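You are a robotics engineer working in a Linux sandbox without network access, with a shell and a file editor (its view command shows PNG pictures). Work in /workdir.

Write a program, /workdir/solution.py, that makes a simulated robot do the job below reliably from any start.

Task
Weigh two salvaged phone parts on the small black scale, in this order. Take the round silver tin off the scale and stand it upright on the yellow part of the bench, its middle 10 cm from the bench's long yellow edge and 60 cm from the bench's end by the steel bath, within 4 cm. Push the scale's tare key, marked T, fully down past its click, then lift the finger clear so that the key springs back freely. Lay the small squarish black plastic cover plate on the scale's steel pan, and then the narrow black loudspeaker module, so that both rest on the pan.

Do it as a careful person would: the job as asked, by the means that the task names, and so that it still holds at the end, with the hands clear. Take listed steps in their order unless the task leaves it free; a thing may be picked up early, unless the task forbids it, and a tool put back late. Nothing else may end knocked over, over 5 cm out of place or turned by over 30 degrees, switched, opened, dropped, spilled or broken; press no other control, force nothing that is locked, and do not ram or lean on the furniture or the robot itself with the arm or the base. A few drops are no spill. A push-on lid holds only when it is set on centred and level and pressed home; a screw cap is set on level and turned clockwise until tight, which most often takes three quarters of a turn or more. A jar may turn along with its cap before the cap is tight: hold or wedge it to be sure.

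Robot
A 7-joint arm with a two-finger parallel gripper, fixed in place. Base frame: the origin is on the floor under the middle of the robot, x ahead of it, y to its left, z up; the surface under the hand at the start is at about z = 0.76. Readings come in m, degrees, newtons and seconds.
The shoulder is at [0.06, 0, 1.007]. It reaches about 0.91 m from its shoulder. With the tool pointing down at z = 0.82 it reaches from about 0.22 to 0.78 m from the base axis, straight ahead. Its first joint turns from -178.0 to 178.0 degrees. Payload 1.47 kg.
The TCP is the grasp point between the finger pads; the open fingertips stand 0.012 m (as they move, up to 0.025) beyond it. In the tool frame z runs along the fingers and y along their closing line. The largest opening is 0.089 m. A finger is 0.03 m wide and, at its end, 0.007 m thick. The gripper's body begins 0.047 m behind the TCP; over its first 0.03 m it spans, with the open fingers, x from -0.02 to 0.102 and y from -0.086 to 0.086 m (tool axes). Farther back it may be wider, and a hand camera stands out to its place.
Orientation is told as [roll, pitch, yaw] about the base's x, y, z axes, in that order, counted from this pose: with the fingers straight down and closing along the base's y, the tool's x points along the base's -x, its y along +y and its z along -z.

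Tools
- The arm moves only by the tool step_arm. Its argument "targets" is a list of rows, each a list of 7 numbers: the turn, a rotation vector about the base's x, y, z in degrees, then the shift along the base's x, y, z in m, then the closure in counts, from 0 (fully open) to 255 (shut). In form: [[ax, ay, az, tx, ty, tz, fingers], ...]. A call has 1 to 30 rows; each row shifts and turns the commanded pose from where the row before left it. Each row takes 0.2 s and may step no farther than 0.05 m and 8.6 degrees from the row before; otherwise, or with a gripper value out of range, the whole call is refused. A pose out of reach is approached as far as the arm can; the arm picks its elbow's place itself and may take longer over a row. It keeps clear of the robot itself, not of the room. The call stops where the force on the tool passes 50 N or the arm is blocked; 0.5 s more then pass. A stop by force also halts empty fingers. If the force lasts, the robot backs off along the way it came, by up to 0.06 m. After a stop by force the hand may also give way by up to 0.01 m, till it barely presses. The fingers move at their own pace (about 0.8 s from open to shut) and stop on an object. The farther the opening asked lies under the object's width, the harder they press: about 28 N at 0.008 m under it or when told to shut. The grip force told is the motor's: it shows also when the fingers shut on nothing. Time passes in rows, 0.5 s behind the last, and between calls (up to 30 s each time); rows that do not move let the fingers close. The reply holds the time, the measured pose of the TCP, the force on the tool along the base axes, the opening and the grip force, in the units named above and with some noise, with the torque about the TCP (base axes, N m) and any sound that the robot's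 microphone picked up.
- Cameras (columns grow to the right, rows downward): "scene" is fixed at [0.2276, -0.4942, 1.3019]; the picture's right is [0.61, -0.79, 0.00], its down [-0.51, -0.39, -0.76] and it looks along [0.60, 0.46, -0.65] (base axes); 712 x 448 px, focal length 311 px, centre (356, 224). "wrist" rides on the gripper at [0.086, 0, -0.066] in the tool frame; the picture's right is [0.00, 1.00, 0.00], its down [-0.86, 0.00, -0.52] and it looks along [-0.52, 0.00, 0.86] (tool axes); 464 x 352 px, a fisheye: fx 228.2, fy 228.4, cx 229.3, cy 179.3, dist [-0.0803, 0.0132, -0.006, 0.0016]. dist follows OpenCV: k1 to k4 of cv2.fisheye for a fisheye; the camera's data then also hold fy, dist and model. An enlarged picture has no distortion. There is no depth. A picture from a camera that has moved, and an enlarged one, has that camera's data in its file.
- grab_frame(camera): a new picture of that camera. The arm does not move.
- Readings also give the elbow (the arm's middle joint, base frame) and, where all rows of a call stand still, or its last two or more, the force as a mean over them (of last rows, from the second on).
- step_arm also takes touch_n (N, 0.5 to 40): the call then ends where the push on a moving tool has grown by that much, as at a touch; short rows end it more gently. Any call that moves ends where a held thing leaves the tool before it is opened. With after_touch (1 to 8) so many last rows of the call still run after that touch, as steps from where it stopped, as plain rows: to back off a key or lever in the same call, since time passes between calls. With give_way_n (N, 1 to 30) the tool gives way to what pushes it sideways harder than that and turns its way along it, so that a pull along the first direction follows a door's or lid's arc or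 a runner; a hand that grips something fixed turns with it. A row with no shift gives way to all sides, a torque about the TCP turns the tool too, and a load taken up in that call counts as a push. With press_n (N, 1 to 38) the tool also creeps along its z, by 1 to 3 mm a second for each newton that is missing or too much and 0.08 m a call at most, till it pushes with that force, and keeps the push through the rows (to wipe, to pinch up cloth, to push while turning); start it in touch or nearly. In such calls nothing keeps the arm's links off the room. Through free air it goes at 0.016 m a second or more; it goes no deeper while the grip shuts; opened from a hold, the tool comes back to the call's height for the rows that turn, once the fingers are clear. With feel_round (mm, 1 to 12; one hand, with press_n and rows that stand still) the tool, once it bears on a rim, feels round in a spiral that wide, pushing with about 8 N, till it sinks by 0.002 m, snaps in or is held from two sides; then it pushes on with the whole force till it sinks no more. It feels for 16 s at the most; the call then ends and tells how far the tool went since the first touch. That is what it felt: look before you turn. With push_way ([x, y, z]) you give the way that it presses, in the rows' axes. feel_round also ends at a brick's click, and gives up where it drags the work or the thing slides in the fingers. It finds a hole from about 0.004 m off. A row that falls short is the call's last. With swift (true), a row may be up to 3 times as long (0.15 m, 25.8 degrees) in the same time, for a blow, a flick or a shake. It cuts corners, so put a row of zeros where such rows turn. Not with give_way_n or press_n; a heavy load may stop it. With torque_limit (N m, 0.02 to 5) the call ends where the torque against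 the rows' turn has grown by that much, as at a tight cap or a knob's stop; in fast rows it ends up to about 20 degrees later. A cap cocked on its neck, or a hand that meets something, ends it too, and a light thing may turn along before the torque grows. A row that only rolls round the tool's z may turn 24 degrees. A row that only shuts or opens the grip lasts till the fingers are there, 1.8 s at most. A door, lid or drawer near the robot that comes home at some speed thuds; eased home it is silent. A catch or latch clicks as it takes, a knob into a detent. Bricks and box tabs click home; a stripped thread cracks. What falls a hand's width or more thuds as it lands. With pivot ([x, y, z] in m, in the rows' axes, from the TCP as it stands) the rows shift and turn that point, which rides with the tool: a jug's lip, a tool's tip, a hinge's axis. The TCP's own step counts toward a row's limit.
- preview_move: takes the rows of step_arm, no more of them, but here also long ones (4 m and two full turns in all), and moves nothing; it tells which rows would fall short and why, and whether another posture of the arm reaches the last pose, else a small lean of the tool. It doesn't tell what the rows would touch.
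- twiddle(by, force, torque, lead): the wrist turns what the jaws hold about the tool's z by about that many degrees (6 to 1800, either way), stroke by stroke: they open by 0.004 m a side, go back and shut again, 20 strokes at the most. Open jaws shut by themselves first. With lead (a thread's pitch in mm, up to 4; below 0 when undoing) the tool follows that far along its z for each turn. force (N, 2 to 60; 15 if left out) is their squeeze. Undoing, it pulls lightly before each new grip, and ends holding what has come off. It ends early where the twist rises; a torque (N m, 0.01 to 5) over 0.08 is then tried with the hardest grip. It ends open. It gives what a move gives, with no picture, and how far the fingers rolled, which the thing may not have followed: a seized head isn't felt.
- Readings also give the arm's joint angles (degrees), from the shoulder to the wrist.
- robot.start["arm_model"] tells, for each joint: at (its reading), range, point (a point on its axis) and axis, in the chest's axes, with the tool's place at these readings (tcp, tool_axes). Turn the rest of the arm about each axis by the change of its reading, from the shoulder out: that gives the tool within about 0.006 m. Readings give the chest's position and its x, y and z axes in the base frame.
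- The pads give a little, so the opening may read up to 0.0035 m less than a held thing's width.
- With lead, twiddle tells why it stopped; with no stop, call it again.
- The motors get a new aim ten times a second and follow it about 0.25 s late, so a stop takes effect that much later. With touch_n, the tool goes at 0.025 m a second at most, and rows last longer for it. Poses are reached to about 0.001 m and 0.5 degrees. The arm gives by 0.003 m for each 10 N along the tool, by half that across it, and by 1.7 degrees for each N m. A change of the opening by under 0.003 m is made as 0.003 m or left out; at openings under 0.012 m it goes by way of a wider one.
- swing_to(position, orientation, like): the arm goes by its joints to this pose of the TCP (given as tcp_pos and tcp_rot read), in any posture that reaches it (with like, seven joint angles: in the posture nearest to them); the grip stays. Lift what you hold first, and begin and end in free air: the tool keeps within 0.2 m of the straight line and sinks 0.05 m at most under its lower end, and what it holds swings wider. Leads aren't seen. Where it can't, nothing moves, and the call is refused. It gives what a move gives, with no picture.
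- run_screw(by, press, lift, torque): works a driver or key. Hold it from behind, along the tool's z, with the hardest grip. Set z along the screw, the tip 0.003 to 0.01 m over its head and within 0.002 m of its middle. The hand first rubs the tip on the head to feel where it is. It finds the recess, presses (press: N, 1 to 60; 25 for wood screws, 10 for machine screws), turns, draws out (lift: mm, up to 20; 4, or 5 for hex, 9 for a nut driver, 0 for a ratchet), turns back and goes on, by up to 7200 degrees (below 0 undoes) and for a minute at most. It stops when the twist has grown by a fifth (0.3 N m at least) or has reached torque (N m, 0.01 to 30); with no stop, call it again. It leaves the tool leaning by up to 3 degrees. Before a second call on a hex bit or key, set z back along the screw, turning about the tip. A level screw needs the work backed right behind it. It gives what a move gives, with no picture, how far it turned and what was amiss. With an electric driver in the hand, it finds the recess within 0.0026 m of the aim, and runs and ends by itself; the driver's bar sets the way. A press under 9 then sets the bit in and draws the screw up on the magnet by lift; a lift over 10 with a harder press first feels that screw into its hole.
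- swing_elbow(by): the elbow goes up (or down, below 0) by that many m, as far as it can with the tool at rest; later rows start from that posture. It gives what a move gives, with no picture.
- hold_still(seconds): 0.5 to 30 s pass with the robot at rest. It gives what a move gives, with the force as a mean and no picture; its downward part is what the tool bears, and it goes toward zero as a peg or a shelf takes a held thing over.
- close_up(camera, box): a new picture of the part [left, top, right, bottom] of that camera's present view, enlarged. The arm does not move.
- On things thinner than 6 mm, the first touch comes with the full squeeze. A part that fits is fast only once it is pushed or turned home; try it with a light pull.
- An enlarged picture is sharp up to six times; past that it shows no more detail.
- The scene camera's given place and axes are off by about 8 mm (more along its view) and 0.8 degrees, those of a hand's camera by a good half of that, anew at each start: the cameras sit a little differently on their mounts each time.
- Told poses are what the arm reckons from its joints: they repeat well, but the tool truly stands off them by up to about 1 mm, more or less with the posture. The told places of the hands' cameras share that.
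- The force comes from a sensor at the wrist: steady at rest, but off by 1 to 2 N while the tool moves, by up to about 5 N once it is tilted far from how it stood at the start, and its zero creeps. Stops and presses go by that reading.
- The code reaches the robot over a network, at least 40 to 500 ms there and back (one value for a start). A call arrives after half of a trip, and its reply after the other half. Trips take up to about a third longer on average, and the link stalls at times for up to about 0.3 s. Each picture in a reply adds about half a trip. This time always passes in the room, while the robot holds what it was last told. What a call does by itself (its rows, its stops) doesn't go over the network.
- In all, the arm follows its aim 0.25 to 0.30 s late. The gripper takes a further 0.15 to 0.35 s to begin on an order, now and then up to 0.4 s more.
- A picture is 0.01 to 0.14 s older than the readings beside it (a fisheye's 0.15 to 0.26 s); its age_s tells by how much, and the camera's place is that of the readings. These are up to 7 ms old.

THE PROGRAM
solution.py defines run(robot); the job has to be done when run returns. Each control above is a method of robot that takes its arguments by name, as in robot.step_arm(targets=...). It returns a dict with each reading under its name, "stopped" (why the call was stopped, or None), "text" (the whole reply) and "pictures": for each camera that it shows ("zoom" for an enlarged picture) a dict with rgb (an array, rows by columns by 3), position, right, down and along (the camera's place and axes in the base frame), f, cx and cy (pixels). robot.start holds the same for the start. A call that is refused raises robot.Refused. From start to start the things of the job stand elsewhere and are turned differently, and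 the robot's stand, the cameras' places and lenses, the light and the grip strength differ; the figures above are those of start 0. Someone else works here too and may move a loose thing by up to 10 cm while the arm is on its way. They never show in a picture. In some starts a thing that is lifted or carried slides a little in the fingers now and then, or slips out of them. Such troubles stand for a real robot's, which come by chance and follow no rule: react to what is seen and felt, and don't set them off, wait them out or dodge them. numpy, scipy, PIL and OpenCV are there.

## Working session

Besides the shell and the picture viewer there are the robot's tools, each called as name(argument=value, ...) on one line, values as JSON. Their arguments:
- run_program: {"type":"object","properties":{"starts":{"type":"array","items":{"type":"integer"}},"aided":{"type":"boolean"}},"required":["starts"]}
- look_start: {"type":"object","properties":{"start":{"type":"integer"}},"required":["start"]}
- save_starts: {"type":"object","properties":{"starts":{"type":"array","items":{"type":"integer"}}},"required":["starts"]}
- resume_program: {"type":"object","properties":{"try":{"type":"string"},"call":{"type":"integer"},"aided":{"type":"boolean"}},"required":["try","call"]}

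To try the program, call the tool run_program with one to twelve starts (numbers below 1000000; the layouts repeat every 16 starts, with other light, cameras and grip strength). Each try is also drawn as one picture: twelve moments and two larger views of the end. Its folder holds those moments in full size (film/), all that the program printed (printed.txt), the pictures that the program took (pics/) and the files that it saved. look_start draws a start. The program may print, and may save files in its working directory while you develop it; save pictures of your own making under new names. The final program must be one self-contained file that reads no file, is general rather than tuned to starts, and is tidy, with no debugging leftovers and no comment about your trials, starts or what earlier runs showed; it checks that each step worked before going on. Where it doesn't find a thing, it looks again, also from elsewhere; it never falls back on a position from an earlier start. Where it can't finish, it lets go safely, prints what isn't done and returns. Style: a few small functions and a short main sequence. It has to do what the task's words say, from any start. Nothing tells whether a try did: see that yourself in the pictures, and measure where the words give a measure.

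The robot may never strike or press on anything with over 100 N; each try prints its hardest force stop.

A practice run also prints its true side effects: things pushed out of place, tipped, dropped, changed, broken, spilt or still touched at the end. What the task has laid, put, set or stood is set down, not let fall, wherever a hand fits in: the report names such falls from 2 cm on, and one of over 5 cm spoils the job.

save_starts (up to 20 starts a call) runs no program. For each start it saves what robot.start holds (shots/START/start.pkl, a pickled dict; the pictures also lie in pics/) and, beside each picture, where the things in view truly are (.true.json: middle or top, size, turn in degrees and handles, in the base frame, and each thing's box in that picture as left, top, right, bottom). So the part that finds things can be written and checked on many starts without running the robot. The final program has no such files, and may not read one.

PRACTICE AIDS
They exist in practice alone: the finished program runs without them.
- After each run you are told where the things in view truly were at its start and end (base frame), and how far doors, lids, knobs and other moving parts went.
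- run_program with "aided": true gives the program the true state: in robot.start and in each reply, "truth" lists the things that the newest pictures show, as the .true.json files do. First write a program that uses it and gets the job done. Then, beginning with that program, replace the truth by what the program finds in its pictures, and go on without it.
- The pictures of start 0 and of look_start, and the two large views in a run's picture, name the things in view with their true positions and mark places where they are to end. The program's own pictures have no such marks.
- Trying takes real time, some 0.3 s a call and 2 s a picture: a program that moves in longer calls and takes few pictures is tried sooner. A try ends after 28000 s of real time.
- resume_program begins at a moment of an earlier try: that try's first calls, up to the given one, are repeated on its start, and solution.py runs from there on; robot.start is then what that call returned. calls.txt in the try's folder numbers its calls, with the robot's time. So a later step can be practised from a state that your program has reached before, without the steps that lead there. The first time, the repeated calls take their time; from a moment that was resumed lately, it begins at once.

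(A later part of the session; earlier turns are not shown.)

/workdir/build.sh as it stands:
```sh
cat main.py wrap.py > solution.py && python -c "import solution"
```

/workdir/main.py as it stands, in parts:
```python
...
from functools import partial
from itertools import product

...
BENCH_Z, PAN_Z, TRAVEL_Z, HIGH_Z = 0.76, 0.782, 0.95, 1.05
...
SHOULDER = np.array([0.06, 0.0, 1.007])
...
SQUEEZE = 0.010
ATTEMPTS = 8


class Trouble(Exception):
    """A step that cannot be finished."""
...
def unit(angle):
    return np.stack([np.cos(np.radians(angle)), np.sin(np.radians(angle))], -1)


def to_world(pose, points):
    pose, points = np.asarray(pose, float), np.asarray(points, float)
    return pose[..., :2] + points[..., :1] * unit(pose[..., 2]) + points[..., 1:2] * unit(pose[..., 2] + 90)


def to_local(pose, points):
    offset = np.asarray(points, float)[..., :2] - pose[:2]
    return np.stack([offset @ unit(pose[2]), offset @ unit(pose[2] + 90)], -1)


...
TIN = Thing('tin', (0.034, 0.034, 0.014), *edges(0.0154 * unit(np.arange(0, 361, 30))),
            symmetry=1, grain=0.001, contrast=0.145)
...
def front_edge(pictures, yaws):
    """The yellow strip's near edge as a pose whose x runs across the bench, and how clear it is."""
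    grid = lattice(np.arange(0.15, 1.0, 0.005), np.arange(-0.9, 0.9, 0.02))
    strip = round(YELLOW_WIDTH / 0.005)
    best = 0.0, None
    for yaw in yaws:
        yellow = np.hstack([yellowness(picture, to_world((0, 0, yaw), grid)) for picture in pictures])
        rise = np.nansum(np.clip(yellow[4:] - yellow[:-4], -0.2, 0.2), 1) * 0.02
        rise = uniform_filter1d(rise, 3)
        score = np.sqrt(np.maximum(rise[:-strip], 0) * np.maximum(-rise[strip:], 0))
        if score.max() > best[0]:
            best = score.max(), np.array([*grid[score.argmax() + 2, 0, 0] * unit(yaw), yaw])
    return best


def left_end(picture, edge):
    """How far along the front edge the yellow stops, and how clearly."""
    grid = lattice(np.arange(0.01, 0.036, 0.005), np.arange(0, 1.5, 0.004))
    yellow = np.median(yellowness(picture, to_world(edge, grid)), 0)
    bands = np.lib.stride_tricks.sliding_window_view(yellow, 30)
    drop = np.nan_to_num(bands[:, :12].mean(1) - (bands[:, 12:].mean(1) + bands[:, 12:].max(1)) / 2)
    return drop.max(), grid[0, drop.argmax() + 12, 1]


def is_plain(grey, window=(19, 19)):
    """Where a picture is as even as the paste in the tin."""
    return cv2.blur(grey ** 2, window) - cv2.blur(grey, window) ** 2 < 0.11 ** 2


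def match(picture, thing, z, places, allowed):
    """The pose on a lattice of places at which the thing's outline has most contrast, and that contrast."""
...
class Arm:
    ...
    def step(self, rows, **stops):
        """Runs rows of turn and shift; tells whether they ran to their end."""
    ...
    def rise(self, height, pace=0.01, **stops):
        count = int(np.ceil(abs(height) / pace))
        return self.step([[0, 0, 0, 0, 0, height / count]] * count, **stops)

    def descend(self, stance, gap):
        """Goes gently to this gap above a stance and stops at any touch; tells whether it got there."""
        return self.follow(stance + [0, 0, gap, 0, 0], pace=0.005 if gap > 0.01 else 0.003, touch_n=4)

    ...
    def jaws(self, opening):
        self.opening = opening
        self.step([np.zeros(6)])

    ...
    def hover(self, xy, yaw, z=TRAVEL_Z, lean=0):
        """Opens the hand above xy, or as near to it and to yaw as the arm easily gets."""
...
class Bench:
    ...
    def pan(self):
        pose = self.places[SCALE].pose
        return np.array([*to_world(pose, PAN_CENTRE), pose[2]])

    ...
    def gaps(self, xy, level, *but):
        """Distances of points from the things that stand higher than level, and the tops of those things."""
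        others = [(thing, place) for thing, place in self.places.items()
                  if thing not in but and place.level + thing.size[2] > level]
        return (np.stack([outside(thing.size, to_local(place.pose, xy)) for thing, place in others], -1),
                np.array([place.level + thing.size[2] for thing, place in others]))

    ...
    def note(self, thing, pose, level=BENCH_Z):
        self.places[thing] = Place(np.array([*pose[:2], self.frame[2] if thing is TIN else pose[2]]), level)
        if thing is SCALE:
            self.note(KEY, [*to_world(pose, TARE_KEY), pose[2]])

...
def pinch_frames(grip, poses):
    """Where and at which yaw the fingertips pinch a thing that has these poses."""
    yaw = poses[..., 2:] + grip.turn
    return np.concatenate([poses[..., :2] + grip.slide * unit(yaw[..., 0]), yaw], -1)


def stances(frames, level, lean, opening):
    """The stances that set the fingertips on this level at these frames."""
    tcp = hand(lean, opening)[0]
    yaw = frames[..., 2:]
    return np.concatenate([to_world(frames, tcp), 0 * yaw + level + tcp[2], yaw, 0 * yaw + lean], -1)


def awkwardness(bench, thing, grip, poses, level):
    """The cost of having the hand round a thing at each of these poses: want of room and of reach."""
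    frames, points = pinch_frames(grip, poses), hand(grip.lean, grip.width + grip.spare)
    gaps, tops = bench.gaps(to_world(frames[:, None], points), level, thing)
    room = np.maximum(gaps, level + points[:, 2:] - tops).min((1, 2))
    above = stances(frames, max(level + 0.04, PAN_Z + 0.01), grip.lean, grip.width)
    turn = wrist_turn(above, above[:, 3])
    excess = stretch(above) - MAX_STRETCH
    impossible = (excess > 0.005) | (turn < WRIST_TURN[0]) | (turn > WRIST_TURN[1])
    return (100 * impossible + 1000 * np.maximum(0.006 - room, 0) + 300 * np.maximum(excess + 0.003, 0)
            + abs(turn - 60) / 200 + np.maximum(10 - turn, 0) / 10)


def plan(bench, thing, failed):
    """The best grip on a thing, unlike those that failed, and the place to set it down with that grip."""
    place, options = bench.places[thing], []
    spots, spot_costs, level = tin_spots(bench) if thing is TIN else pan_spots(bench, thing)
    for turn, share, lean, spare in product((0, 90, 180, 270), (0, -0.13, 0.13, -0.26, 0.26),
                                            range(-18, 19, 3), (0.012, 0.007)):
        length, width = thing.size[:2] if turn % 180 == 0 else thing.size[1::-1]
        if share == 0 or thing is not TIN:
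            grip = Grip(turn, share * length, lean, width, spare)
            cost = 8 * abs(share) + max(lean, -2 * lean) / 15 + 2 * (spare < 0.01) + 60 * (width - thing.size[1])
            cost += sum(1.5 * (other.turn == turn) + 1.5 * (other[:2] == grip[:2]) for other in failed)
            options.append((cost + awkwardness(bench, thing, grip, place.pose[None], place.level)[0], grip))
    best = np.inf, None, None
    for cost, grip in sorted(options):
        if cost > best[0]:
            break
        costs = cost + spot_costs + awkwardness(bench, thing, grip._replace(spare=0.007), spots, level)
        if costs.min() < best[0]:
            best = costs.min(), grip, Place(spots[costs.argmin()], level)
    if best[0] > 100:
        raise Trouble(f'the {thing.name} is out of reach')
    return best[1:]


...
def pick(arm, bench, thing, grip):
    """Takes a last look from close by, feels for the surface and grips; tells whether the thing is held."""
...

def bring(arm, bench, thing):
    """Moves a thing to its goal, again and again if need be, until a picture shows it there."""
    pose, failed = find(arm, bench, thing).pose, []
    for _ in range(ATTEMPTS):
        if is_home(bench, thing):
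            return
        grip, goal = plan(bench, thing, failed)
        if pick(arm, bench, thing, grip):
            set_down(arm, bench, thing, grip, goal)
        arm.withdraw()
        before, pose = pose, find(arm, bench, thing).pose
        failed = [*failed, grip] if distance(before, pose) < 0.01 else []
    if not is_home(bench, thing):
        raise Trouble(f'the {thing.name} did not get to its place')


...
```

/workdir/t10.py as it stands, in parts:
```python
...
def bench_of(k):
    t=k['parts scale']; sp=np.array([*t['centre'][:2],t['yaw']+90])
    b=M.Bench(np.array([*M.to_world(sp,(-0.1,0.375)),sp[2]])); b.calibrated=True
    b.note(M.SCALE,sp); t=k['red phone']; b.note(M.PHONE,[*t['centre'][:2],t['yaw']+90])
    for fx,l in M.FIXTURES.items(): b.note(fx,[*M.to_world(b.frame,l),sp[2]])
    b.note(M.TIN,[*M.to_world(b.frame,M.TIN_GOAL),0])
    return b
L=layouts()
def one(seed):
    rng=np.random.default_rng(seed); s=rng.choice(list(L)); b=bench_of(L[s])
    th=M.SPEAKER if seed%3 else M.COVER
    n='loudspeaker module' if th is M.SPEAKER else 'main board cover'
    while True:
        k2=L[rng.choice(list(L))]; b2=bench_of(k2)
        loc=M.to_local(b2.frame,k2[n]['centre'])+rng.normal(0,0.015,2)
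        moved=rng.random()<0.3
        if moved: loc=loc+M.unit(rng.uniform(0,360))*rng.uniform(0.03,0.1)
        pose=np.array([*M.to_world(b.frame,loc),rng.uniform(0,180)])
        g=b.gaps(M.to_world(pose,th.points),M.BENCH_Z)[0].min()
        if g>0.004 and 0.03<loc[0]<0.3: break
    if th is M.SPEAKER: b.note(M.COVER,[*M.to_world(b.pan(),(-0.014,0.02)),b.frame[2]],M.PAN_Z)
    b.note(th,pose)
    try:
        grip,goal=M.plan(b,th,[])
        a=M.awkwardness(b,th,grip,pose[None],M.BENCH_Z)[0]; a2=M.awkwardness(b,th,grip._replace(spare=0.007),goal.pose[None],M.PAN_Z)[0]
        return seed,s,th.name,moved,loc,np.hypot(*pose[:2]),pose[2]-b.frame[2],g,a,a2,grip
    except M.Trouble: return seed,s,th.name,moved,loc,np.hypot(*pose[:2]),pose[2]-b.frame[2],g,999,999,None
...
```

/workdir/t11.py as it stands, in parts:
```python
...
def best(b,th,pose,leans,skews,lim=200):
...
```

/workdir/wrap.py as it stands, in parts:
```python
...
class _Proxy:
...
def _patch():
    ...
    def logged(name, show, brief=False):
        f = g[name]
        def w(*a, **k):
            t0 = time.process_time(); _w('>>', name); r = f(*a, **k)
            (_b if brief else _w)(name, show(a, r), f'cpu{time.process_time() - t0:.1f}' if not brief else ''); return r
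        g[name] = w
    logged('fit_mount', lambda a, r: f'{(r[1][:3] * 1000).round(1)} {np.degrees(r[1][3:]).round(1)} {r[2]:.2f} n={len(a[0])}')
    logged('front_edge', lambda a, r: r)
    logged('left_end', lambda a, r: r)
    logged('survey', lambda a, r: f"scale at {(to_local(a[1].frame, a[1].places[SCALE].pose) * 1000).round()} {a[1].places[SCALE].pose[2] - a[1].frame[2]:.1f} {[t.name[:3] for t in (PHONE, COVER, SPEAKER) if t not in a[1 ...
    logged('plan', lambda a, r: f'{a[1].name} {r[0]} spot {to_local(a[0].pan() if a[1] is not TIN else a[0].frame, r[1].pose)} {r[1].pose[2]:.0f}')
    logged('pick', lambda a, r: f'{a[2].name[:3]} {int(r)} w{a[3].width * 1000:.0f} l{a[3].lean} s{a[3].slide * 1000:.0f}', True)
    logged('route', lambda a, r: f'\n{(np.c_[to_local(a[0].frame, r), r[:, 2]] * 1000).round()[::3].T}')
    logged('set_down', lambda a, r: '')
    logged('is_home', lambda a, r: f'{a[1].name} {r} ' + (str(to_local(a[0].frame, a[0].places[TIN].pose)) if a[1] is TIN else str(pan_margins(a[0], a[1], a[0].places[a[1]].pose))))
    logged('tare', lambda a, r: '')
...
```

View /workdir/runs/014_start70/film/09_296s.png

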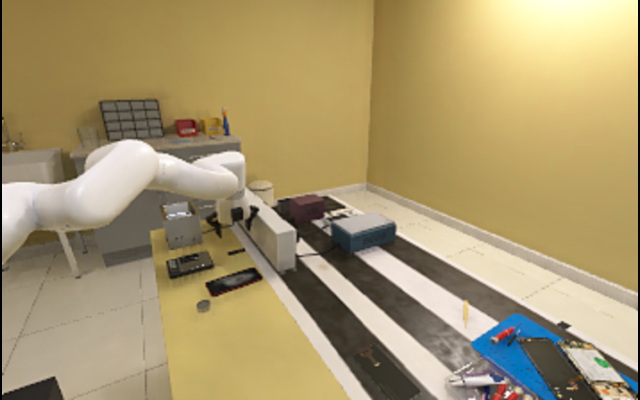

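```bash
cd /workdir && python - <<'E'
s=open('/workdir/main.py').read()
def rep(a,b):
    global s
    assert s.count(a)==1,(s.count(a),a)
    s=s.replace(a,b)
rep('''    """The best grip on a thing, unlike those that failed, and the place to set it down with that grip."""''',
    '''    """The cost of the best grip unlike those that failed, that grip, and the place to set the thing down."""''')
rep("""    if best[0] > 100:
        raise Trouble(f'the {thing.name} is out of reach')
    return best[1:]
""","""    return best


def plan_drag(bench, thing):
    \"\"\"The two stances between which the shut fingertips draw a part a free way towards the robot.\"\"\"
    pose, level = bench.places[thing]
    shifts = np.c_[unit(np.arange(0, 360, 15)), np.zeros(24)][:, None] * np.linspace(0.01, 0.05, 5)[:, None]
    ways = pose + shifts
    room = bench.gaps(to_world(ways[..., None, :], thing.points), level, thing)[0].min((-1, -2))
    room = np.minimum(room, to_local(bench.frame, ways)[..., 0] - 0.03)
    costs = np.linalg.norm(ways[:, -1, :2] - SHOULDER[:2], axis=1) + 2 * np.maximum(0.015 - room, 0).sum(1)
    ends, top = np.array([pose, ways[costs.argmin(), -1]]), level + thing.size[2]
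    cost, grip = min((awkwardness(bench, thing, grip, ends, top).max() + grip.lean / 15, grip)
                     for grip in starmap(Grip, product(range(0, 360, 10), [0], range(0, 28, 3), [0], [0])))
    if cost > IMPOSSIBLE:
        raise Trouble(f'the {thing.name} is out of reach')
    return stances(pinch_frames(grip, ends), top, grip.lean, 0)
""")
rep("from itertools import product","from itertools import product, starmap")
rep("ATTEMPTS = 8\n","ATTEMPTS = 8\nAWKWARD, IMPOSSIBLE = 12, 100\n")
rep("return (100 * impossible +","return (IMPOSSIBLE * impossible +")
rep("""        grip, goal = plan(bench, thing, failed)
        if pick(arm, bench, thing, grip):
""","""        cost, grip, goal = plan(bench, thing, failed)
        if cost > AWKWARD and thing is not TIN and bench.places[thing].level == BENCH_Z:
            drag(arm, *plan_drag(bench, thing))
        elif cost > IMPOSSIBLE:
            raise Trouble(f'the {thing.name} is out of reach')
        elif pick(arm, bench, thing, grip):
""")
rep("""def bring(arm, bench, thing):""","""def drag(arm, start, end):
    \"\"\"Presses lightly on a part with the shut fingertips and slides it along.\"\"\"
    arm.hover(start, start[3], lean=start[4])
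    arm.jaws(0)
    if arm.descend(start, 0.025) and arm.descend(start, 0.006) and not arm.rise(-0.009, pace=0.001, touch_n=2):
        arm.rise(-0.001)
        arm.step([[0, 0, 0, *(end - start)[:3] / 10]] * 10)


def bring(arm, bench, thing):""")
open('/workdir/main.py','w').write(s)
w=open('wrap.py').read()
w=w.replace("""f'{a[1].name} {r[0]} spot {to_local(a[0].pan() if a[1] is not TIN else a[0].frame, r[1].pose)} {r[1].pose[2]:.0f}')""","""f'{a[1].name} cost {r[0]:.1f} {r[1]} spot {to_local(a[0].pan() if a[1] is not TIN else a[0].frame, r[2].pose)} {r[2].pose[2]:.0f}')
    logged('plan_drag', lambda a, r: f'{r.round(3).tolist()}', True)""")
open('wrap.py','w').write(w)
t=open('t10.py').read()
t=t.replace("grip,goal=M.plan(b,th,[])","cost,grip,goal=M.plan(b,th,[])")
open('t10.py','w').write(t)
E
sh build.sh; cat > t12.py <<'E'
# offline: does dragging lead to a good grip?
from t10 import *
def sim(seed):
    rng=np.random.default_rng(seed); s=rng.choice(list(L)); b=bench_of(L[s]); th=M.SPEAKER if seed%4 else M.COVER
    while True:
        loc=rng.uniform([0.025,-0.98],[0.31,-0.26]); pose=np.array([*M.to_world(b.frame,loc),rng.uniform(0,180)])
        if b.gaps(M.to_world(pose,np.vstack([th.points,[[0,0]]])),M.BENCH_Z)[0].min()>0.003 and np.hypot(*pose[:2])<0.81: break
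    if th is M.SPEAKER: b.note(M.COVER,[*M.to_world(b.pan(),(-0.014,0.02)),b.frame[2]],M.PAN_Z)
    hist=[]
    for k in range(5):
        b.note(th,pose); c=M.plan(b,th,[])[0]
        hist.append(f'{M.to_local(b.frame,pose)} c{c:.0f}')
        if c<=M.AWKWARD: return k,s,th.name[:3],round((pose[2]-b.frame[2])%180),hist,c
        try: a,e=M.plan_drag(b,th)
        except M.Trouble: return 9,s,th.name[:3],round((pose[2]-b.frame[2])%180),hist,c
        pose=pose+[*(e-a)[:2],0]
    return 8,s,th.name[:3],round((pose[2]-b.frame[2])%180),hist,c
if __name__=='__main__':
    with Pool(2) as p: R=p.map(sim,range(500))
    print(np.bincount([r[0] for r in R]), np.histogram([r[5] for r in R],[0,2,4,6,8,10,12,1000])[0])
    for r in R:
        if r[0]>1: print(*r[:4],' '.join(r[4]))
E
time OMP_NUM_THREADS=1 python t12.py
```

```text
[467  19   6   1   0   0   0   0   7] [413  42  16   7   9   6   7]
3 15 cov 15 [ 0.171 -0.277] c35 [ 0.121 -0.277] c34 [ 0.071 -0.277] c18 [ 0.027 -0.302] c1
8 8 lou 77 [ 0.057 -0.29 ] c28 [ 0.105 -0.277] c31 [ 0.055 -0.277] c31 [ 0.105 -0.277] c31 [ 0.055 -0.277] c31
8 3 lou 92 [ 0.052 -0.278] c29 [ 0.102 -0.278] c29 [ 0.052 -0.278] c29 [ 0.102 -0.278] c29 [ 0.052 -0.278] c29
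2 8 lou 175 [ 0.129 -0.279] c123 [ 0.08  -0.292] c37 [ 0.032 -0.305] c8
8 8 lou 73 [ 0.049 -0.267] c31 [ 0.097 -0.28 ] c31 [ 0.047 -0.28 ] c31 [ 0.097 -0.28 ] c31 [ 0.047 -0.28 ] c31
8 1 lou 176 [ 0.148 -0.261] c134 [ 0.113 -0.296] c31 [ 0.063 -0.296] c27 [ 0.113 -0.296] c31 [ 0.063 -0.296] c27
8 6 lou 163 [ 0.043 -0.288] c26 [ 0.093 -0.288] c36 [ 0.043 -0.288] c26 [ 0.093 -0.288] c36 [ 0.043 -0.288] c26
8 12 lou 66 [ 0.043 -0.271] c31 [ 0.091 -0.284] c31 [ 0.043 -0.271] c31 [ 0.091 -0.284] c31 [ 0.043 -0.271] c31
2 8 lou 97 [ 0.302 -0.534] c25 [ 0.302 -0.584] c25 [ 0.277 -0.627] c5
2 10 cov 144 [ 0.119 -0.287] c34 [ 0.071 -0.274] c13 [ 0.022 -0.287] c4
2 6 cov 65 [ 0.142 -0.278] c26 [ 0.092 -0.278] c30 [ 0.042 -0.278] c3
8 6 lou 89 [ 0.098 -0.273] c28 [ 0.05  -0.286] c26 [ 0.098 -0.273] c28 [ 0.05  -0.286] c26 [ 0.098 -0.273] c28
2 6 cov 31 [ 0.159 -0.263] c48 [ 0.116 -0.288] c23 [ 0.068 -0.275] c9
2 0 cov 30 [ 0.15  -0.269] c43 [ 0.101 -0.282] c20 [ 0.051 -0.282] c4
real	2m0.973s
user	3m41.551s
sys	0m12.243s
```

```bash
cd /workdir && sh build.sh; cat >> solution.py <<'E'
_pl = plan
def plan(bench, thing, failed):
    c, g, p = _pl(bench, thing, failed)
    done = bench.__dict__.setdefault('_dragged', set())
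    if thing is not TIN and thing not in done:
        done.add(thing); c = 50
    return c, g, p
E
```

```text
(no output)
```

run_program(starts=[67,73,70], aided=true)

```text
start 67: the program ran to its end; ended at 231 s after 132 calls; force stops 0; side effects: none; picture: runs/015_start67/film.png
truly, at the start (base frame, m): solder paste tin middle [0.074, 0.682, 0.789], turned 135.0 degrees; yellow bench top top [0.643, 0.148, 0.76], turned 135.0 degrees; main board cover middle [0.379, 0.492, 0.761], turned -19.0 degrees; scale pan top [0.074, 0.682, 0.782], turned 135.0 degrees; loudspeaker module middle [0.371, 0.633, 0.762], turned 26.0 degrees; display panel middle [0.691, 0.435, 0.761], turned 136.0 degrees
truly, at the end (base frame, m): solder paste tin middle [0.22, 0.512, 0.767], turned 135.0 degrees; yellow bench top top [0.643, 0.148, 0.76], turned 135.0 degrees; tare key middle [0.052, 0.615, 0.781], slid to -0.0 (shut 0.0, open 0.002); main board cover middle [0.05, 0.686, 0.783], turned 33.0 degrees; scale pan top [0.074, 0.682, 0.782], turned 135.0 degrees; loudspeaker module middle [0.094, 0.669, 0.784], turned -39.0 degrees; red phone middle [0.24, 0.636, 0.764], turned 139.0 degrees; parts scale middle [0.064, 0.672, 0.771], turned -45.0 degrees; bath start key middle [-0.097, 0.763, 0.792], slid to -0.0 (shut 0.0, open 0.002)
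truly, parts that move: tare key slides from 0 (shut) to 2 (open) mm: -0 at the start, -0 to 1.5 on the way, -0 at the end; bath start key slides from 0 (shut) to 2 (open) mm: -0 at the start, -0 to -0 on the way, -0 at the end
Done.
survey scale at [ 102. -376.] 0.0   | pick tin 1 w34 l0 s0  | plan_drag [[0.38, 0.492, 0.787, 353.507, 0.0], [0.355, 0.448, 0.787, 353.507, 0.0]]  | pick cov 1 w43 l0 s0  | plan_drag [[0.374, 0.637, 0.792, 400.439, 27.0], [0.349, 0.593, 0.792, 400.439, 27.0]]  | pick lou 1 w61 l0 s0  t 231.1

start 73: the program ran to its end; ended at 249 s after 132 calls; force stops 0; side effects: none; picture: runs/015_start73/film.png
truly, at the start (base frame, m): solder paste tin middle [0.484, 0.48, 0.789], turned 90.0 degrees; yellow bench top top [0.51, -0.3, 0.76], turned 90.0 degrees; tare key middle [0.421, 0.448, 0.781], slid to -0.0 (shut 0.0, open 0.002); main board cover middle [0.581, 0.057, 0.761], turned -65.0 degrees; scale pan top [0.484, 0.48, 0.782], turned 90.0 degrees; loudspeaker module middle [0.601, 0.511, 0.762], turned 132.0 degrees; display panel middle [0.746, -0.131, 0.761], turned 91.0 degrees
truly, at the end (base frame, m): solder paste tin middle [0.471, 0.254, 0.767], turned 91.0 degrees; yellow bench top top [0.51, -0.3, 0.76], turned 90.0 degrees; tare key middle [0.421, 0.448, 0.781], slid to -0.0 (shut 0.0, open 0.002); main board cover middle [0.469, 0.5, 0.783], turned -12.0 degrees; scale pan top [0.484, 0.48, 0.782], turned 90.0 degrees; loudspeaker module middle [0.474, 0.45, 0.784], turned -86.0 degrees; red phone middle [0.57, 0.33, 0.764], turned 94.0 degrees; parts scale middle [0.47, 0.48, 0.771], turned -90.0 degrees; heat pad cord middle [0.852, 0.353, 0.771]; bath start key middle [0.421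, 0.658, 0.792], slid to -0.0 (shut 0.0, open 0.002)
truly, parts that move: tare key slides from 0 (shut) to 2 (open) mm: -0 at the start, -0 to 1.5 on the way, -0 at the end; bath start key slides from 0 (shut) to 2 (open) mm: -0 at the start, -0 to -0 on the way, -0 at the end
Done.
survey scale at [  98. -375.] -0.1   | pick tin 1 w34 l0 s0  | plan_drag [[0.581, 0.056, 0.787, 306.105, 0.0], [0.531, 0.056, 0.787, 306.105, 0.0]]  | pick cov 1 w43 l0 s0  | plan_drag [[0.602, 0.51, 0.79, 385.929, 9.0], [0.589, 0.462, 0.79, 385.929, 9.0]]  | pick lou 1 w22 l-3 s0  t 248.3

start 70: the program ran to its end; ended at 291 s after 135 calls; force stops 0; side effects: none; picture: runs/015_start70/film.png
truly, at the start (base frame, m): solder paste tin middle [0.484, 0.48, 0.789], turned 90.0 degrees; yellow bench top top [0.51, -0.3, 0.76], turned 90.0 degrees; tare key middle [0.421, 0.448, 0.781], slid to -0.0 (shut 0.0, open 0.002); main board cover middle [0.629, 0.052, 0.761], turned 175.0 degrees; scale pan top [0.484, 0.48, 0.782], turned 90.0 degrees; loudspeaker module middle [0.608, 0.42, 0.762], turned 97.0 degrees; parts scale middle [0.47, 0.48, 0.771], turned -90.0 degrees; bath start key middle [0.421, 0.658, 0.792], slid to -0.0 (shut 0.0, open 0.002); red phone middle [0.57, 0.33, 0.764], turned 94.0 degrees
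truly, at the end (base frame, m): solder paste tin middle [0.471, 0.254, 0.767], turned 90.0 degrees; yellow bench top top [0.51, -0.3, 0.76], turned 90.0 degrees; tare key middle [0.421, 0.448, 0.781], slid to -0.0 (shut 0.0, open 0.002); main board cover middle [0.473, 0.499, 0.783], turned -12.0 degrees; scale pan top [0.484, 0.48, 0.782], turned 90.0 degrees; loudspeaker module middle [0.475, 0.451, 0.784], turned 95.0 degrees; red phone middle [0.57, 0.33, 0.764], turned 94.0 degrees; parts scale middle [0.47, 0.48, 0.771], turned -90.0 degrees; heat pad plug middle [0.772, 0.36, 0.845], turned 90.0 degrees; heat pad cord middle [0.852, 0.353, 0.771]; bath start key middle [0.421, 0.658, 0.792], slid to -0.0 (shut 0.0, open 0.002)
truly, parts that move: tare key slides from 0 (shut) to 2 (open) mm: -0 at the start, -0 to 1.5 on the way, -0 at the end; bath start key slides from 0 (shut) to 2 (open) mm: -0 at the start, -0 to -0 on the way, -0 at the end
Done.
survey scale at [  99. -374.] 0.0   | pick tin 1 w34 l0 s0  | plan_drag [[0.628, 0.052, 0.787, 306.263, 0.0], [0.578, 0.052, 0.787, 306.263, 0.0]]  | pick cov 1 w43 l0 s0  | plan_drag [[0.609, 0.419, 0.788, 341.877, 0.0], [0.566, 0.394, 0.788, 341.877, 0.0]]  | pick lou 1 w22 l0 s0  t 290.1
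```

```bash
cd /workdir && wc -l main.py && cat main.py | sed -n 1,420p
```

```text
808 main.py
"""Weighs two phone parts: tin off the scale, tare, cover plate on the pan, loudspeaker on the pan.

Lengths are in m, angles in degrees. A pose is (x, y, yaw) in the base frame. A stance of the
tool is (x, y, z, yaw, lean), where lean tilts the fingers away from the wrist camera's side.
"""
from collections import namedtuple
from dataclasses import dataclass
from functools import partial
from itertools import product, starmap

import cv2
import numpy as np
from scipy.ndimage import maximum_filter1d, uniform_filter1d
from scipy.optimize import least_squares
from scipy.spatial.transform import Rotation

BENCH_Z, PAN_Z, TRAVEL_Z, HIGH_Z = 0.76, 0.782, 0.95, 1.05
YELLOW_WIDTH = 0.285
TIN_GOAL = (0.10, -0.60)
PAN_CENTRE, PAN_SIZE = (0.014, 0.0), (0.094, 0.092)
TARE_KEY, TARE_KEY_Z = (-0.049, -0.032), 0.783

SHOULDER = np.array([0.06, 0.0, 1.007])
MAX_STRETCH = 0.638
WRIST_TURN = (-8, 200)
WIDE_OPEN = 0.0887
SQUEEZE = 0.010
ATTEMPTS = 8
AWKWARD, IMPOSSIBLE = 12, 100


class Trouble(Exception):
    """A step that cannot be finished."""


# ---------------------------------------------------------------- plane geometry

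def unit(angle):
    return np.stack([np.cos(np.radians(angle)), np.sin(np.radians(angle))], -1)


def to_world(pose, points):
    pose, points = np.asarray(pose, float), np.asarray(points, float)
    return pose[..., :2] + points[..., :1] * unit(pose[..., 2]) + points[..., 1:2] * unit(pose[..., 2] + 90)


def to_local(pose, points):
    offset = np.asarray(points, float)[..., :2] - pose[:2]
    return np.stack([offset @ unit(pose[2]), offset @ unit(pose[2] + 90)], -1)


def distance(a, b):
    return np.linalg.norm(a[:2] - b[:2])


def lattice(xs, ys):
    return np.stack(np.meshgrid(xs, ys, indexing='ij'), -1)


def box(length, width, x=0.0, y=0.0):
    return np.array([[1, -1], [1, 1], [-1, 1], [-1, -1], [1, -1]]) * [length / 2, width / 2] + [x, y]


def outside(size, local):
    """Signed distance of points from a centred rectangle."""
    excess = abs(local) - np.array(size[:2]) / 2
    return np.linalg.norm(np.maximum(excess, 0), axis=-1) + np.minimum(excess.max(-1), 0)


def edges(*lines, piece=0.021):
    """Points on polylines, four to a piece, and their normals, which point to the brighter side."""
    points, normals = [], []
    for line in map(np.array, lines):
        for a, b in zip(line, line[1:]):
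            length = np.linalg.norm(b - a)
            steps = np.linspace(0.1, 0.9, 4 * int(np.ceil(length / piece)))
            points += list(a + (b - a) * steps[:, None])
            normals += [(b - a)[::-1] * [1, -1] / length] * len(steps)
    return np.array(points), np.array(normals)


# ---------------------------------------------------------------- the things

@dataclass(frozen=True, eq=False)
class Thing:
    name: str
    size: tuple
    points: np.ndarray = None
    normals: np.ndarray = None
    symmetry: int = 180
    grain: float = 0.0015
    contrast: float = 0.4


SCALE = Thing('scale', (0.13, 0.10, 0.0215),
              *edges(box(0.0174, 0.051, -0.049, 0.014)[::-1],
                     [(0.05, -0.046), (-0.033, -0.046), (-0.033, 0.046), (0.05, 0.046)], piece=0.05),
              symmetry=360, contrast=0.3)
PHONE = Thing('phone', (0.153, 0.073, 0.008), *edges(box(0.153, 0.073), piece=0.06), grain=0.003, contrast=0.5)
TIN = Thing('tin', (0.034, 0.034, 0.014), *edges(0.0154 * unit(np.arange(0, 361, 30))),
            symmetry=1, grain=0.001, contrast=0.145)
COVER = Thing('cover plate', (0.057, 0.043, 0.003), *edges(box(0.056, 0.041)), contrast=0.36)
SPEAKER = Thing('loudspeaker', (0.061, 0.022, 0.004), *edges(box(0.061, 0.0205)))
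KEY = Thing('tare key', (0.019, 0.019, TARE_KEY_Z - BENCH_Z))
FIXTURES = {Thing('bath', (0.14, 0.18, 0.12)): (0.11, -0.14),
            Thing('cable trunking', (0.20, 0.67, 0.165)): (0.432, -0.33)}

Place = namedtuple('Place', 'pose level')
Grip = namedtuple('Grip', 'turn slide lean width spare')


# ---------------------------------------------------------------- pictures

def axes(picture):
    return np.array([picture['right'], picture['down'], picture['along']])


def remount(picture, mount):
    """The picture with its camera shifted and turned by a correction given in the camera's axes."""
    right, down, along = Rotation.from_rotvec(mount[3:]).as_matrix() @ axes(picture)
    return dict(picture, position=picture['position'] + mount[:3] @ axes(picture),
                right=right, down=down, along=along)


def rays(picture, xy, z):
    return (np.concatenate([xy, np.full_like(xy[..., :1], z)], -1) - picture['position']) @ axes(picture).T


def colours(picture, xy, z):
    """What a picture shows at a grid of points on a level plane; NaN out of view and behind the fingers."""
    x, y, depth = np.moveaxis(rays(picture, xy, z), -1, 0)
    if picture.get('model') == 'fisheye':
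        radius = np.hypot(x, y) + 1e-9
        angle = np.arctan2(radius, depth)
        zoom = angle * np.polyval([*picture['dist'][::-1], 1], angle ** 2) / radius
        hidden = (angle > 1.05) | ((y * zoom > 0.2) & (abs(x * zoom) > 0.38)) | (y * zoom > 0.55)
    else:
        zoom, hidden = 1 / np.maximum(depth, 0.01), depth < 0.01
    column = np.where(hidden, -9, picture['cx'] + picture['f'] * x * zoom)
    row = picture['cy'] + picture.get('fy', picture['f']) * y * zoom
    return cv2.remap(picture['rgb'].astype('f'), column.astype('f'), row.astype('f'), cv2.INTER_LINEAR,
                     borderValue=[np.nan] * 3)


def yellowness(picture, xy):
    red, green, blue = np.moveaxis(colours(picture, xy, BENCH_Z), -1, 0)
    return (red + green - 2 * blue) / (red + green + 60)


def front_edge(pictures, yaws):
    """The yellow strip's near edge as a pose whose x runs across the bench, and how clear it is."""
    grid = lattice(np.arange(0.15, 1.0, 0.005), np.arange(-0.9, 0.9, 0.02))
    strip = round(YELLOW_WIDTH / 0.005)
    best = 0.0, None
    for yaw in yaws:
        yellow = np.hstack([yellowness(picture, to_world((0, 0, yaw), grid)) for picture in pictures])
        rise = np.nansum(np.clip(yellow[4:] - yellow[:-4], -0.2, 0.2), 1) * 0.02
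        rise = uniform_filter1d(rise, 3)
        score = np.sqrt(np.maximum(rise[:-strip], 0) * np.maximum(-rise[strip:], 0))
        if score.max() > best[0]:
            best = score.max(), np.array([*grid[score.argmax() + 2, 0, 0] * unit(yaw), yaw])
    return best


def left_end(picture, edge):
    """How far along the front edge the yellow stops, and how clearly."""
    grid = lattice(np.arange(0.01, 0.036, 0.005), np.arange(0, 1.5, 0.004))
    yellow = np.median(yellowness(picture, to_world(edge, grid)), 0)
    bands = np.lib.stride_tricks.sliding_window_view(yellow, 30)
    drop = np.nan_to_num(bands[:, :12].mean(1) - (bands[:, 12:].mean(1) + bands[:, 12:].max(1)) / 2)
    return drop.max(), grid[0, drop.argmax() + 12, 1]


def is_plain(grey, window=(19, 19)):
    """Where a picture is as even as the paste in the tin."""
    return cv2.blur(grey ** 2, window) - cv2.blur(grey, window) ** 2 < 0.11 ** 2


def match(picture, thing, z, places, allowed):
    """The pose on a lattice of places at which the thing's outline has most contrast, and that contrast."""
    across = thing.normals * 1.6 * thing.grain
    pieces = np.stack([thing.points + across, thing.points - across], 1).reshape(-1, 4, 2, 2)
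    pad, size = int(np.linalg.norm(pieces, axis=-1).max() / thing.grain) + 2, len(places)
    steps = np.arange(-pad, size + pad) * thing.grain
    grey = np.log(colours(picture, places[0, 0] + lattice(steps, steps), z).mean(-1) + 8)
    grey = cv2.GaussianBlur(grey, (3, 3), 0)
    if thing is TIN:
        allowed = allowed & is_plain(np.nan_to_num(grey))[pad:-pad, pad:-pad]

    def shifted(offset):
        return grey[offset[0]:offset[0] + size, offset[1]:offset[1] + size]

    best = 0.0, None
    for yaw in range(0, thing.symmetry, 5):
        offsets = np.rint(to_world((0, 0, yaw), pieces) / thing.grain).astype(int) + pad
        contrasts = [sum(shifted(light) - shifted(dark) for light, dark in piece) / 4 for piece in offsets]
        score = np.nan_to_num(np.exp(np.log(np.maximum(contrasts, 0.02)).mean(0))) * allowed
        if score.max() > best[0]:
            best = score.max(), np.array([*places.reshape(-1, 2)[score.argmax()], yaw])
    return best


def edge_points(picture, thing, pose, z):
    """Where the brightness rises most steeply across the outline."""
    steps = np.linspace(-2.4, 2.4, 41) * thing.grain
    lines = to_world(pose, thing.points[:, None] + thing.normals[:, None] * steps[:, None])
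    grey = np.nan_to_num(colours(picture, lines, z).mean(-1))
    rise = np.gradient(cv2.GaussianBlur(grey, (11, 1), 0, borderType=cv2.BORDER_REPLICATE), axis=1)
    weight = np.maximum(rise - 0.6 * rise.max(1, keepdims=True), 1e-9)
    return (lines * weight[..., None]).sum(1) / weight.sum(1)[:, None]


def misfit(pose, thing, found):
    return ((to_local(pose, found) - thing.points) * thing.normals).sum(1) / thing.grain


def refine(picture, thing, pose, z):
    """The pose fitted to the edges in the picture, and the share of the outline that they bear out."""
    for _ in range(2):
        fit = least_squares(misfit, pose, args=(thing, edge_points(picture, thing, pose, z)),
                            x_scale=[0.001, 0.001, 1], loss='soft_l1', f_scale=0.4)
        pose = fit.x
    return pose, np.mean(abs(fit.fun) < max(1.3, 0.002 / thing.grain))


def fit_mount(views):
    """The scale's pose and the camera correction that make several views agree, and the misfit that remains."""
    top = SCALE.size[2]
    sights = [rays(picture, edge_points(picture, SCALE, pose, level + top), level + top)
              for picture, (pose, level) in views]
    spread = np.array([0.005, 0.005, 0.008, 0.01, 0.01, 0.01])

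    def errors(unknown):
        parts = [unknown[3:] / spread * 0.3]
        for (picture, _), sight in zip(views, sights):
            camera = remount(picture, unknown[3:])
            ways = sight @ axes(camera)
            found = camera['position'] + ways * (BENCH_Z + top - camera['position'][2]) / ways[:, 2:]
            parts.append(misfit(unknown[:3], SCALE, found))
        return np.concatenate(parts)

    fit = least_squares(errors, np.r_[views[-1][1].pose, np.zeros(6)], x_scale=[0.001, 0.001, 1, *spread],
                        loss='soft_l1', f_scale=0.4)
    return fit.x[:3], fit.x[3:], np.quantile(abs(fit.fun), 0.8)


# ---------------------------------------------------------------- the arm

def azimuth(xy):
    return np.degrees(np.arctan2(xy[..., 1], xy[..., 0] - SHOULDER[0]))


def wrist_turn(xy, yaw):
    """How far the last joint stands from its stop."""
    return (azimuth(xy) - yaw + 70) % 360 - 70


def stretch(stance):
    """The distance from shoulder to wrist that a stance takes."""
    lean = unit(stance[..., 4])
    tool = np.concatenate([unit(stance[..., 3]) * lean[..., 1:], -lean[..., :1]], -1)
    wrist = stance[..., :3] - 0.247 * tool - SHOULDER
    return np.hypot(np.linalg.norm(np.cross(wrist, tool), axis=-1) - 0.076, (wrist * tool).sum(-1))


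def within_reach(stance):
    """The stance, drawn in towards the robot as far as need be."""
    stance = np.array(stance, float)
    while stretch(stance) > MAX_STRETCH:
        stance[:2] -= 0.005 * unit(azimuth(stance))
    return stance


def fingertips(opening):
    """How far the fingertips stand beyond the TCP."""
    return np.sqrt(0.055 ** 2 - (opening / 2 - 0.009) ** 2) - 0.030


class Arm:
    def __init__(self, robot):
        self.robot, self.state = robot, robot.start
        self.opening = WIDE_OPEN
        self.mount = np.zeros(6)
        self.height_error = 0.0

    @property
    def stance(self):
        (x, y, z), (_, pitch, yaw) = self.state['tcp_pos'], self.state['tcp_rot']
        return np.array([x, y, z - self.height_error, yaw, -pitch])

    @property
    def holding(self):
        return self.state['opening'] > self.opening + 0.002

    def step(self, rows, **stops):
        """Runs rows of turn and shift; tells whether they ran to their end."""
        fingers = int(np.clip(round(255 * (1 - self.opening / WIDE_OPEN)), 0, 255))
        for first in range(0, len(rows), 30):
            targets = [[*map(float, row), fingers] for row in rows[first:first + 30]]
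            self.state = self.robot.step_arm(targets=targets, **stops)
            if self.state['stopped']:
                return False
        return True

    def follow(self, path, pace=0.03, **stops):
        """Moves through stances, at most pace a row; tells whether the last one was reached."""
        path = np.vstack([self.stance, path])
        path[:, 3] = np.unwrap(azimuth(path), period=360) - wrist_turn(path, path[:, 3])
        legs = np.diff(path, axis=0)
        length = np.maximum(np.linalg.norm(legs[:, :3], axis=1) / pace, np.linalg.norm(legs[:, 3:], axis=1) / 7)
        marks = np.r_[0, np.cumsum(length + 1e-6)]
        even = np.linspace(0, marks[-1], int(marks[-1]) + 2)
        points = np.column_stack([np.interp(even, marks, column) for column in path.T])
        attitudes = Rotation.concatenate([Rotation.from_euler('xyz', self.state['tcp_rot'], degrees=True),
                                          Rotation.from_euler('yz', points[1:, [4, 3]] * [-1, 1], degrees=True)])
        turns = (attitudes[1:] * attitudes[:-1].inv()).as_rotvec(degrees=True)
        done = self.step([*np.hstack([turns, np.diff(points[:, :3], axis=0)]), np.zeros(6)], **stops)
        return done and np.linalg.norm(self.stance[:3] - path[-1, :3]) < 0.005

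    def rise(self, height, pace=0.01, **stops):
        count = int(np.ceil(abs(height) / pace))
        return self.step([[0, 0, 0, 0, 0, height / count]] * count, **stops)

    def descend(self, stance, gap):
        """Goes gently to this gap above a stance and stops at any touch; tells whether it got there."""
        return self.follow(stance + [0, 0, gap, 0, 0], pace=0.005 if gap > 0.01 else 0.003, touch_n=4)

    def feel_for(self, z):
        """Lowers the fingertips onto a surface expected with the TCP at z; learns and tells how much higher it was."""
        touched = not self.rise(-0.011, pace=0.001, touch_n=2)
        excess = self.stance[2] - z if touched else 0.0
        self.height_error += excess
        return excess

    def jaws(self, opening):
        self.opening = opening
        self.step([np.zeros(6)])

    def push(self):
        """The upward force on the tool at rest."""
        self.state = self.robot.hold_still(seconds=0.5)
        return self.state['contact_force'][2]

    def withdraw(self, z=TRAVEL_Z):
        """Takes the hand up out of the work."""
        if self.stance[2] < z - 0.045:
            self.rise(0.04)
        x, y, now, yaw, lean = self.stance
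        if now < z - 0.005:
            self.follow(within_reach([x, y, z, yaw, lean]))

    def square_up(self, way):
        """Swings the arm, high above the bench, to face this way with the elbow up."""
        self.withdraw(HIGH_Z)
        x, y, way = map(float, [*SHOULDER[:2] + 0.45 * unit(way), way])
        try:
            self.state = self.robot.swing_to(position=[x, y, HIGH_Z], orientation=[0, 0, way - 25],
                                             like=[way, 10, 0, 100, 0, 70, -155])
        except self.robot.Refused:
            self.follow([x, y, HIGH_Z, way - 25, 0])

    def hover(self, xy, yaw, z=TRAVEL_Z, lean=0):
        """Opens the hand above xy, or as near to it and to yaw as the arm easily gets."""
        yaw = azimuth(xy) - np.clip(wrist_turn(xy, yaw), 12, WRIST_TURN[1])
        stance = within_reach([*xy[:2], z, yaw, lean])
        self.opening = WIDE_OPEN
        if abs(self.state['joint angles'][2]) > 50 or not self.follow(stance):
            self.square_up(azimuth(self.stance))
            if not self.follow(stance):
                raise Trouble('the arm is blocked')

    def look(self):
        return remount(self.robot.grab_frame(camera='wrist')['pictures']['wrist'], self.mount)


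# ---------------------------------------------------------------- what stands where

class Bench:
    """The bench's frame (x from the yellow edge to the back, y to the left) and the places of the things."""

    def __init__(self, frame):
        self.frame = frame
        self.places = {}
        self.calibrated = False

    def pan(self):
        pose = self.places[SCALE].pose
        return np.array([*to_world(pose, PAN_CENTRE), pose[2]])

    def viewpoints(self):
        """Points along the middle of the yellow strip, from left to right, as far as the arm gets."""
        ahead = to_local(self.frame, SHOULDER)[1]
        return [to_world(self.frame, (0.15, ahead + y)) for y in np.arange(0.5, -0.6, -0.2)]

    def gaps(self, xy, level, *but):
        """Distances of points from the things that stand higher than level, and the tops of those things."""
        others = [(thing, place) for thing, place in self.places.items()
                  if thing not in but and place.level + thing.size[2] > level]
        return (np.stack([outside(thing.size, to_local(place.pose, xy)) for thing, place in others], -1),
                np.array([place.level + thing.size[2] for thing, place in others]))

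    def levels(self, thing):
        """Where a thing may stand. To a camera that is not calibrated the bench may seem higher or lower."""
        if not self.calibrated:
            return BENCH_Z + np.linspace(-0.018, 0.018, 5)
        return [BENCH_Z] if thing in (SCALE, PHONE) else [BENCH_Z, PAN_Z]

    def could_hold(self, thing, xy, level):
        """Whether the thing's middle could lie at these points of this level."""
        depth = to_local(self.frame, xy)[..., 0]
        possible = (depth > 0) & (depth < YELLOW_WIDTH + 0.1)
        if level == PAN_Z:
            possible &= outside(SCALE.size, to_local(self.places[SCALE].pose, xy)) < 0
        for other, place in self.places.items():
            if other is not thing and place.level == level and other.size[1] > thing.size[1]:
                possible &= outside(other.size, to_local(place.pose, xy)) > 0.005
        return possible

    def note(self, thing, pose, level=BENCH_Z):
        self.places[thing] = Place(np.array([*pose[:2], self.frame[2] if thing is TIN else pose[2]]), level)
```

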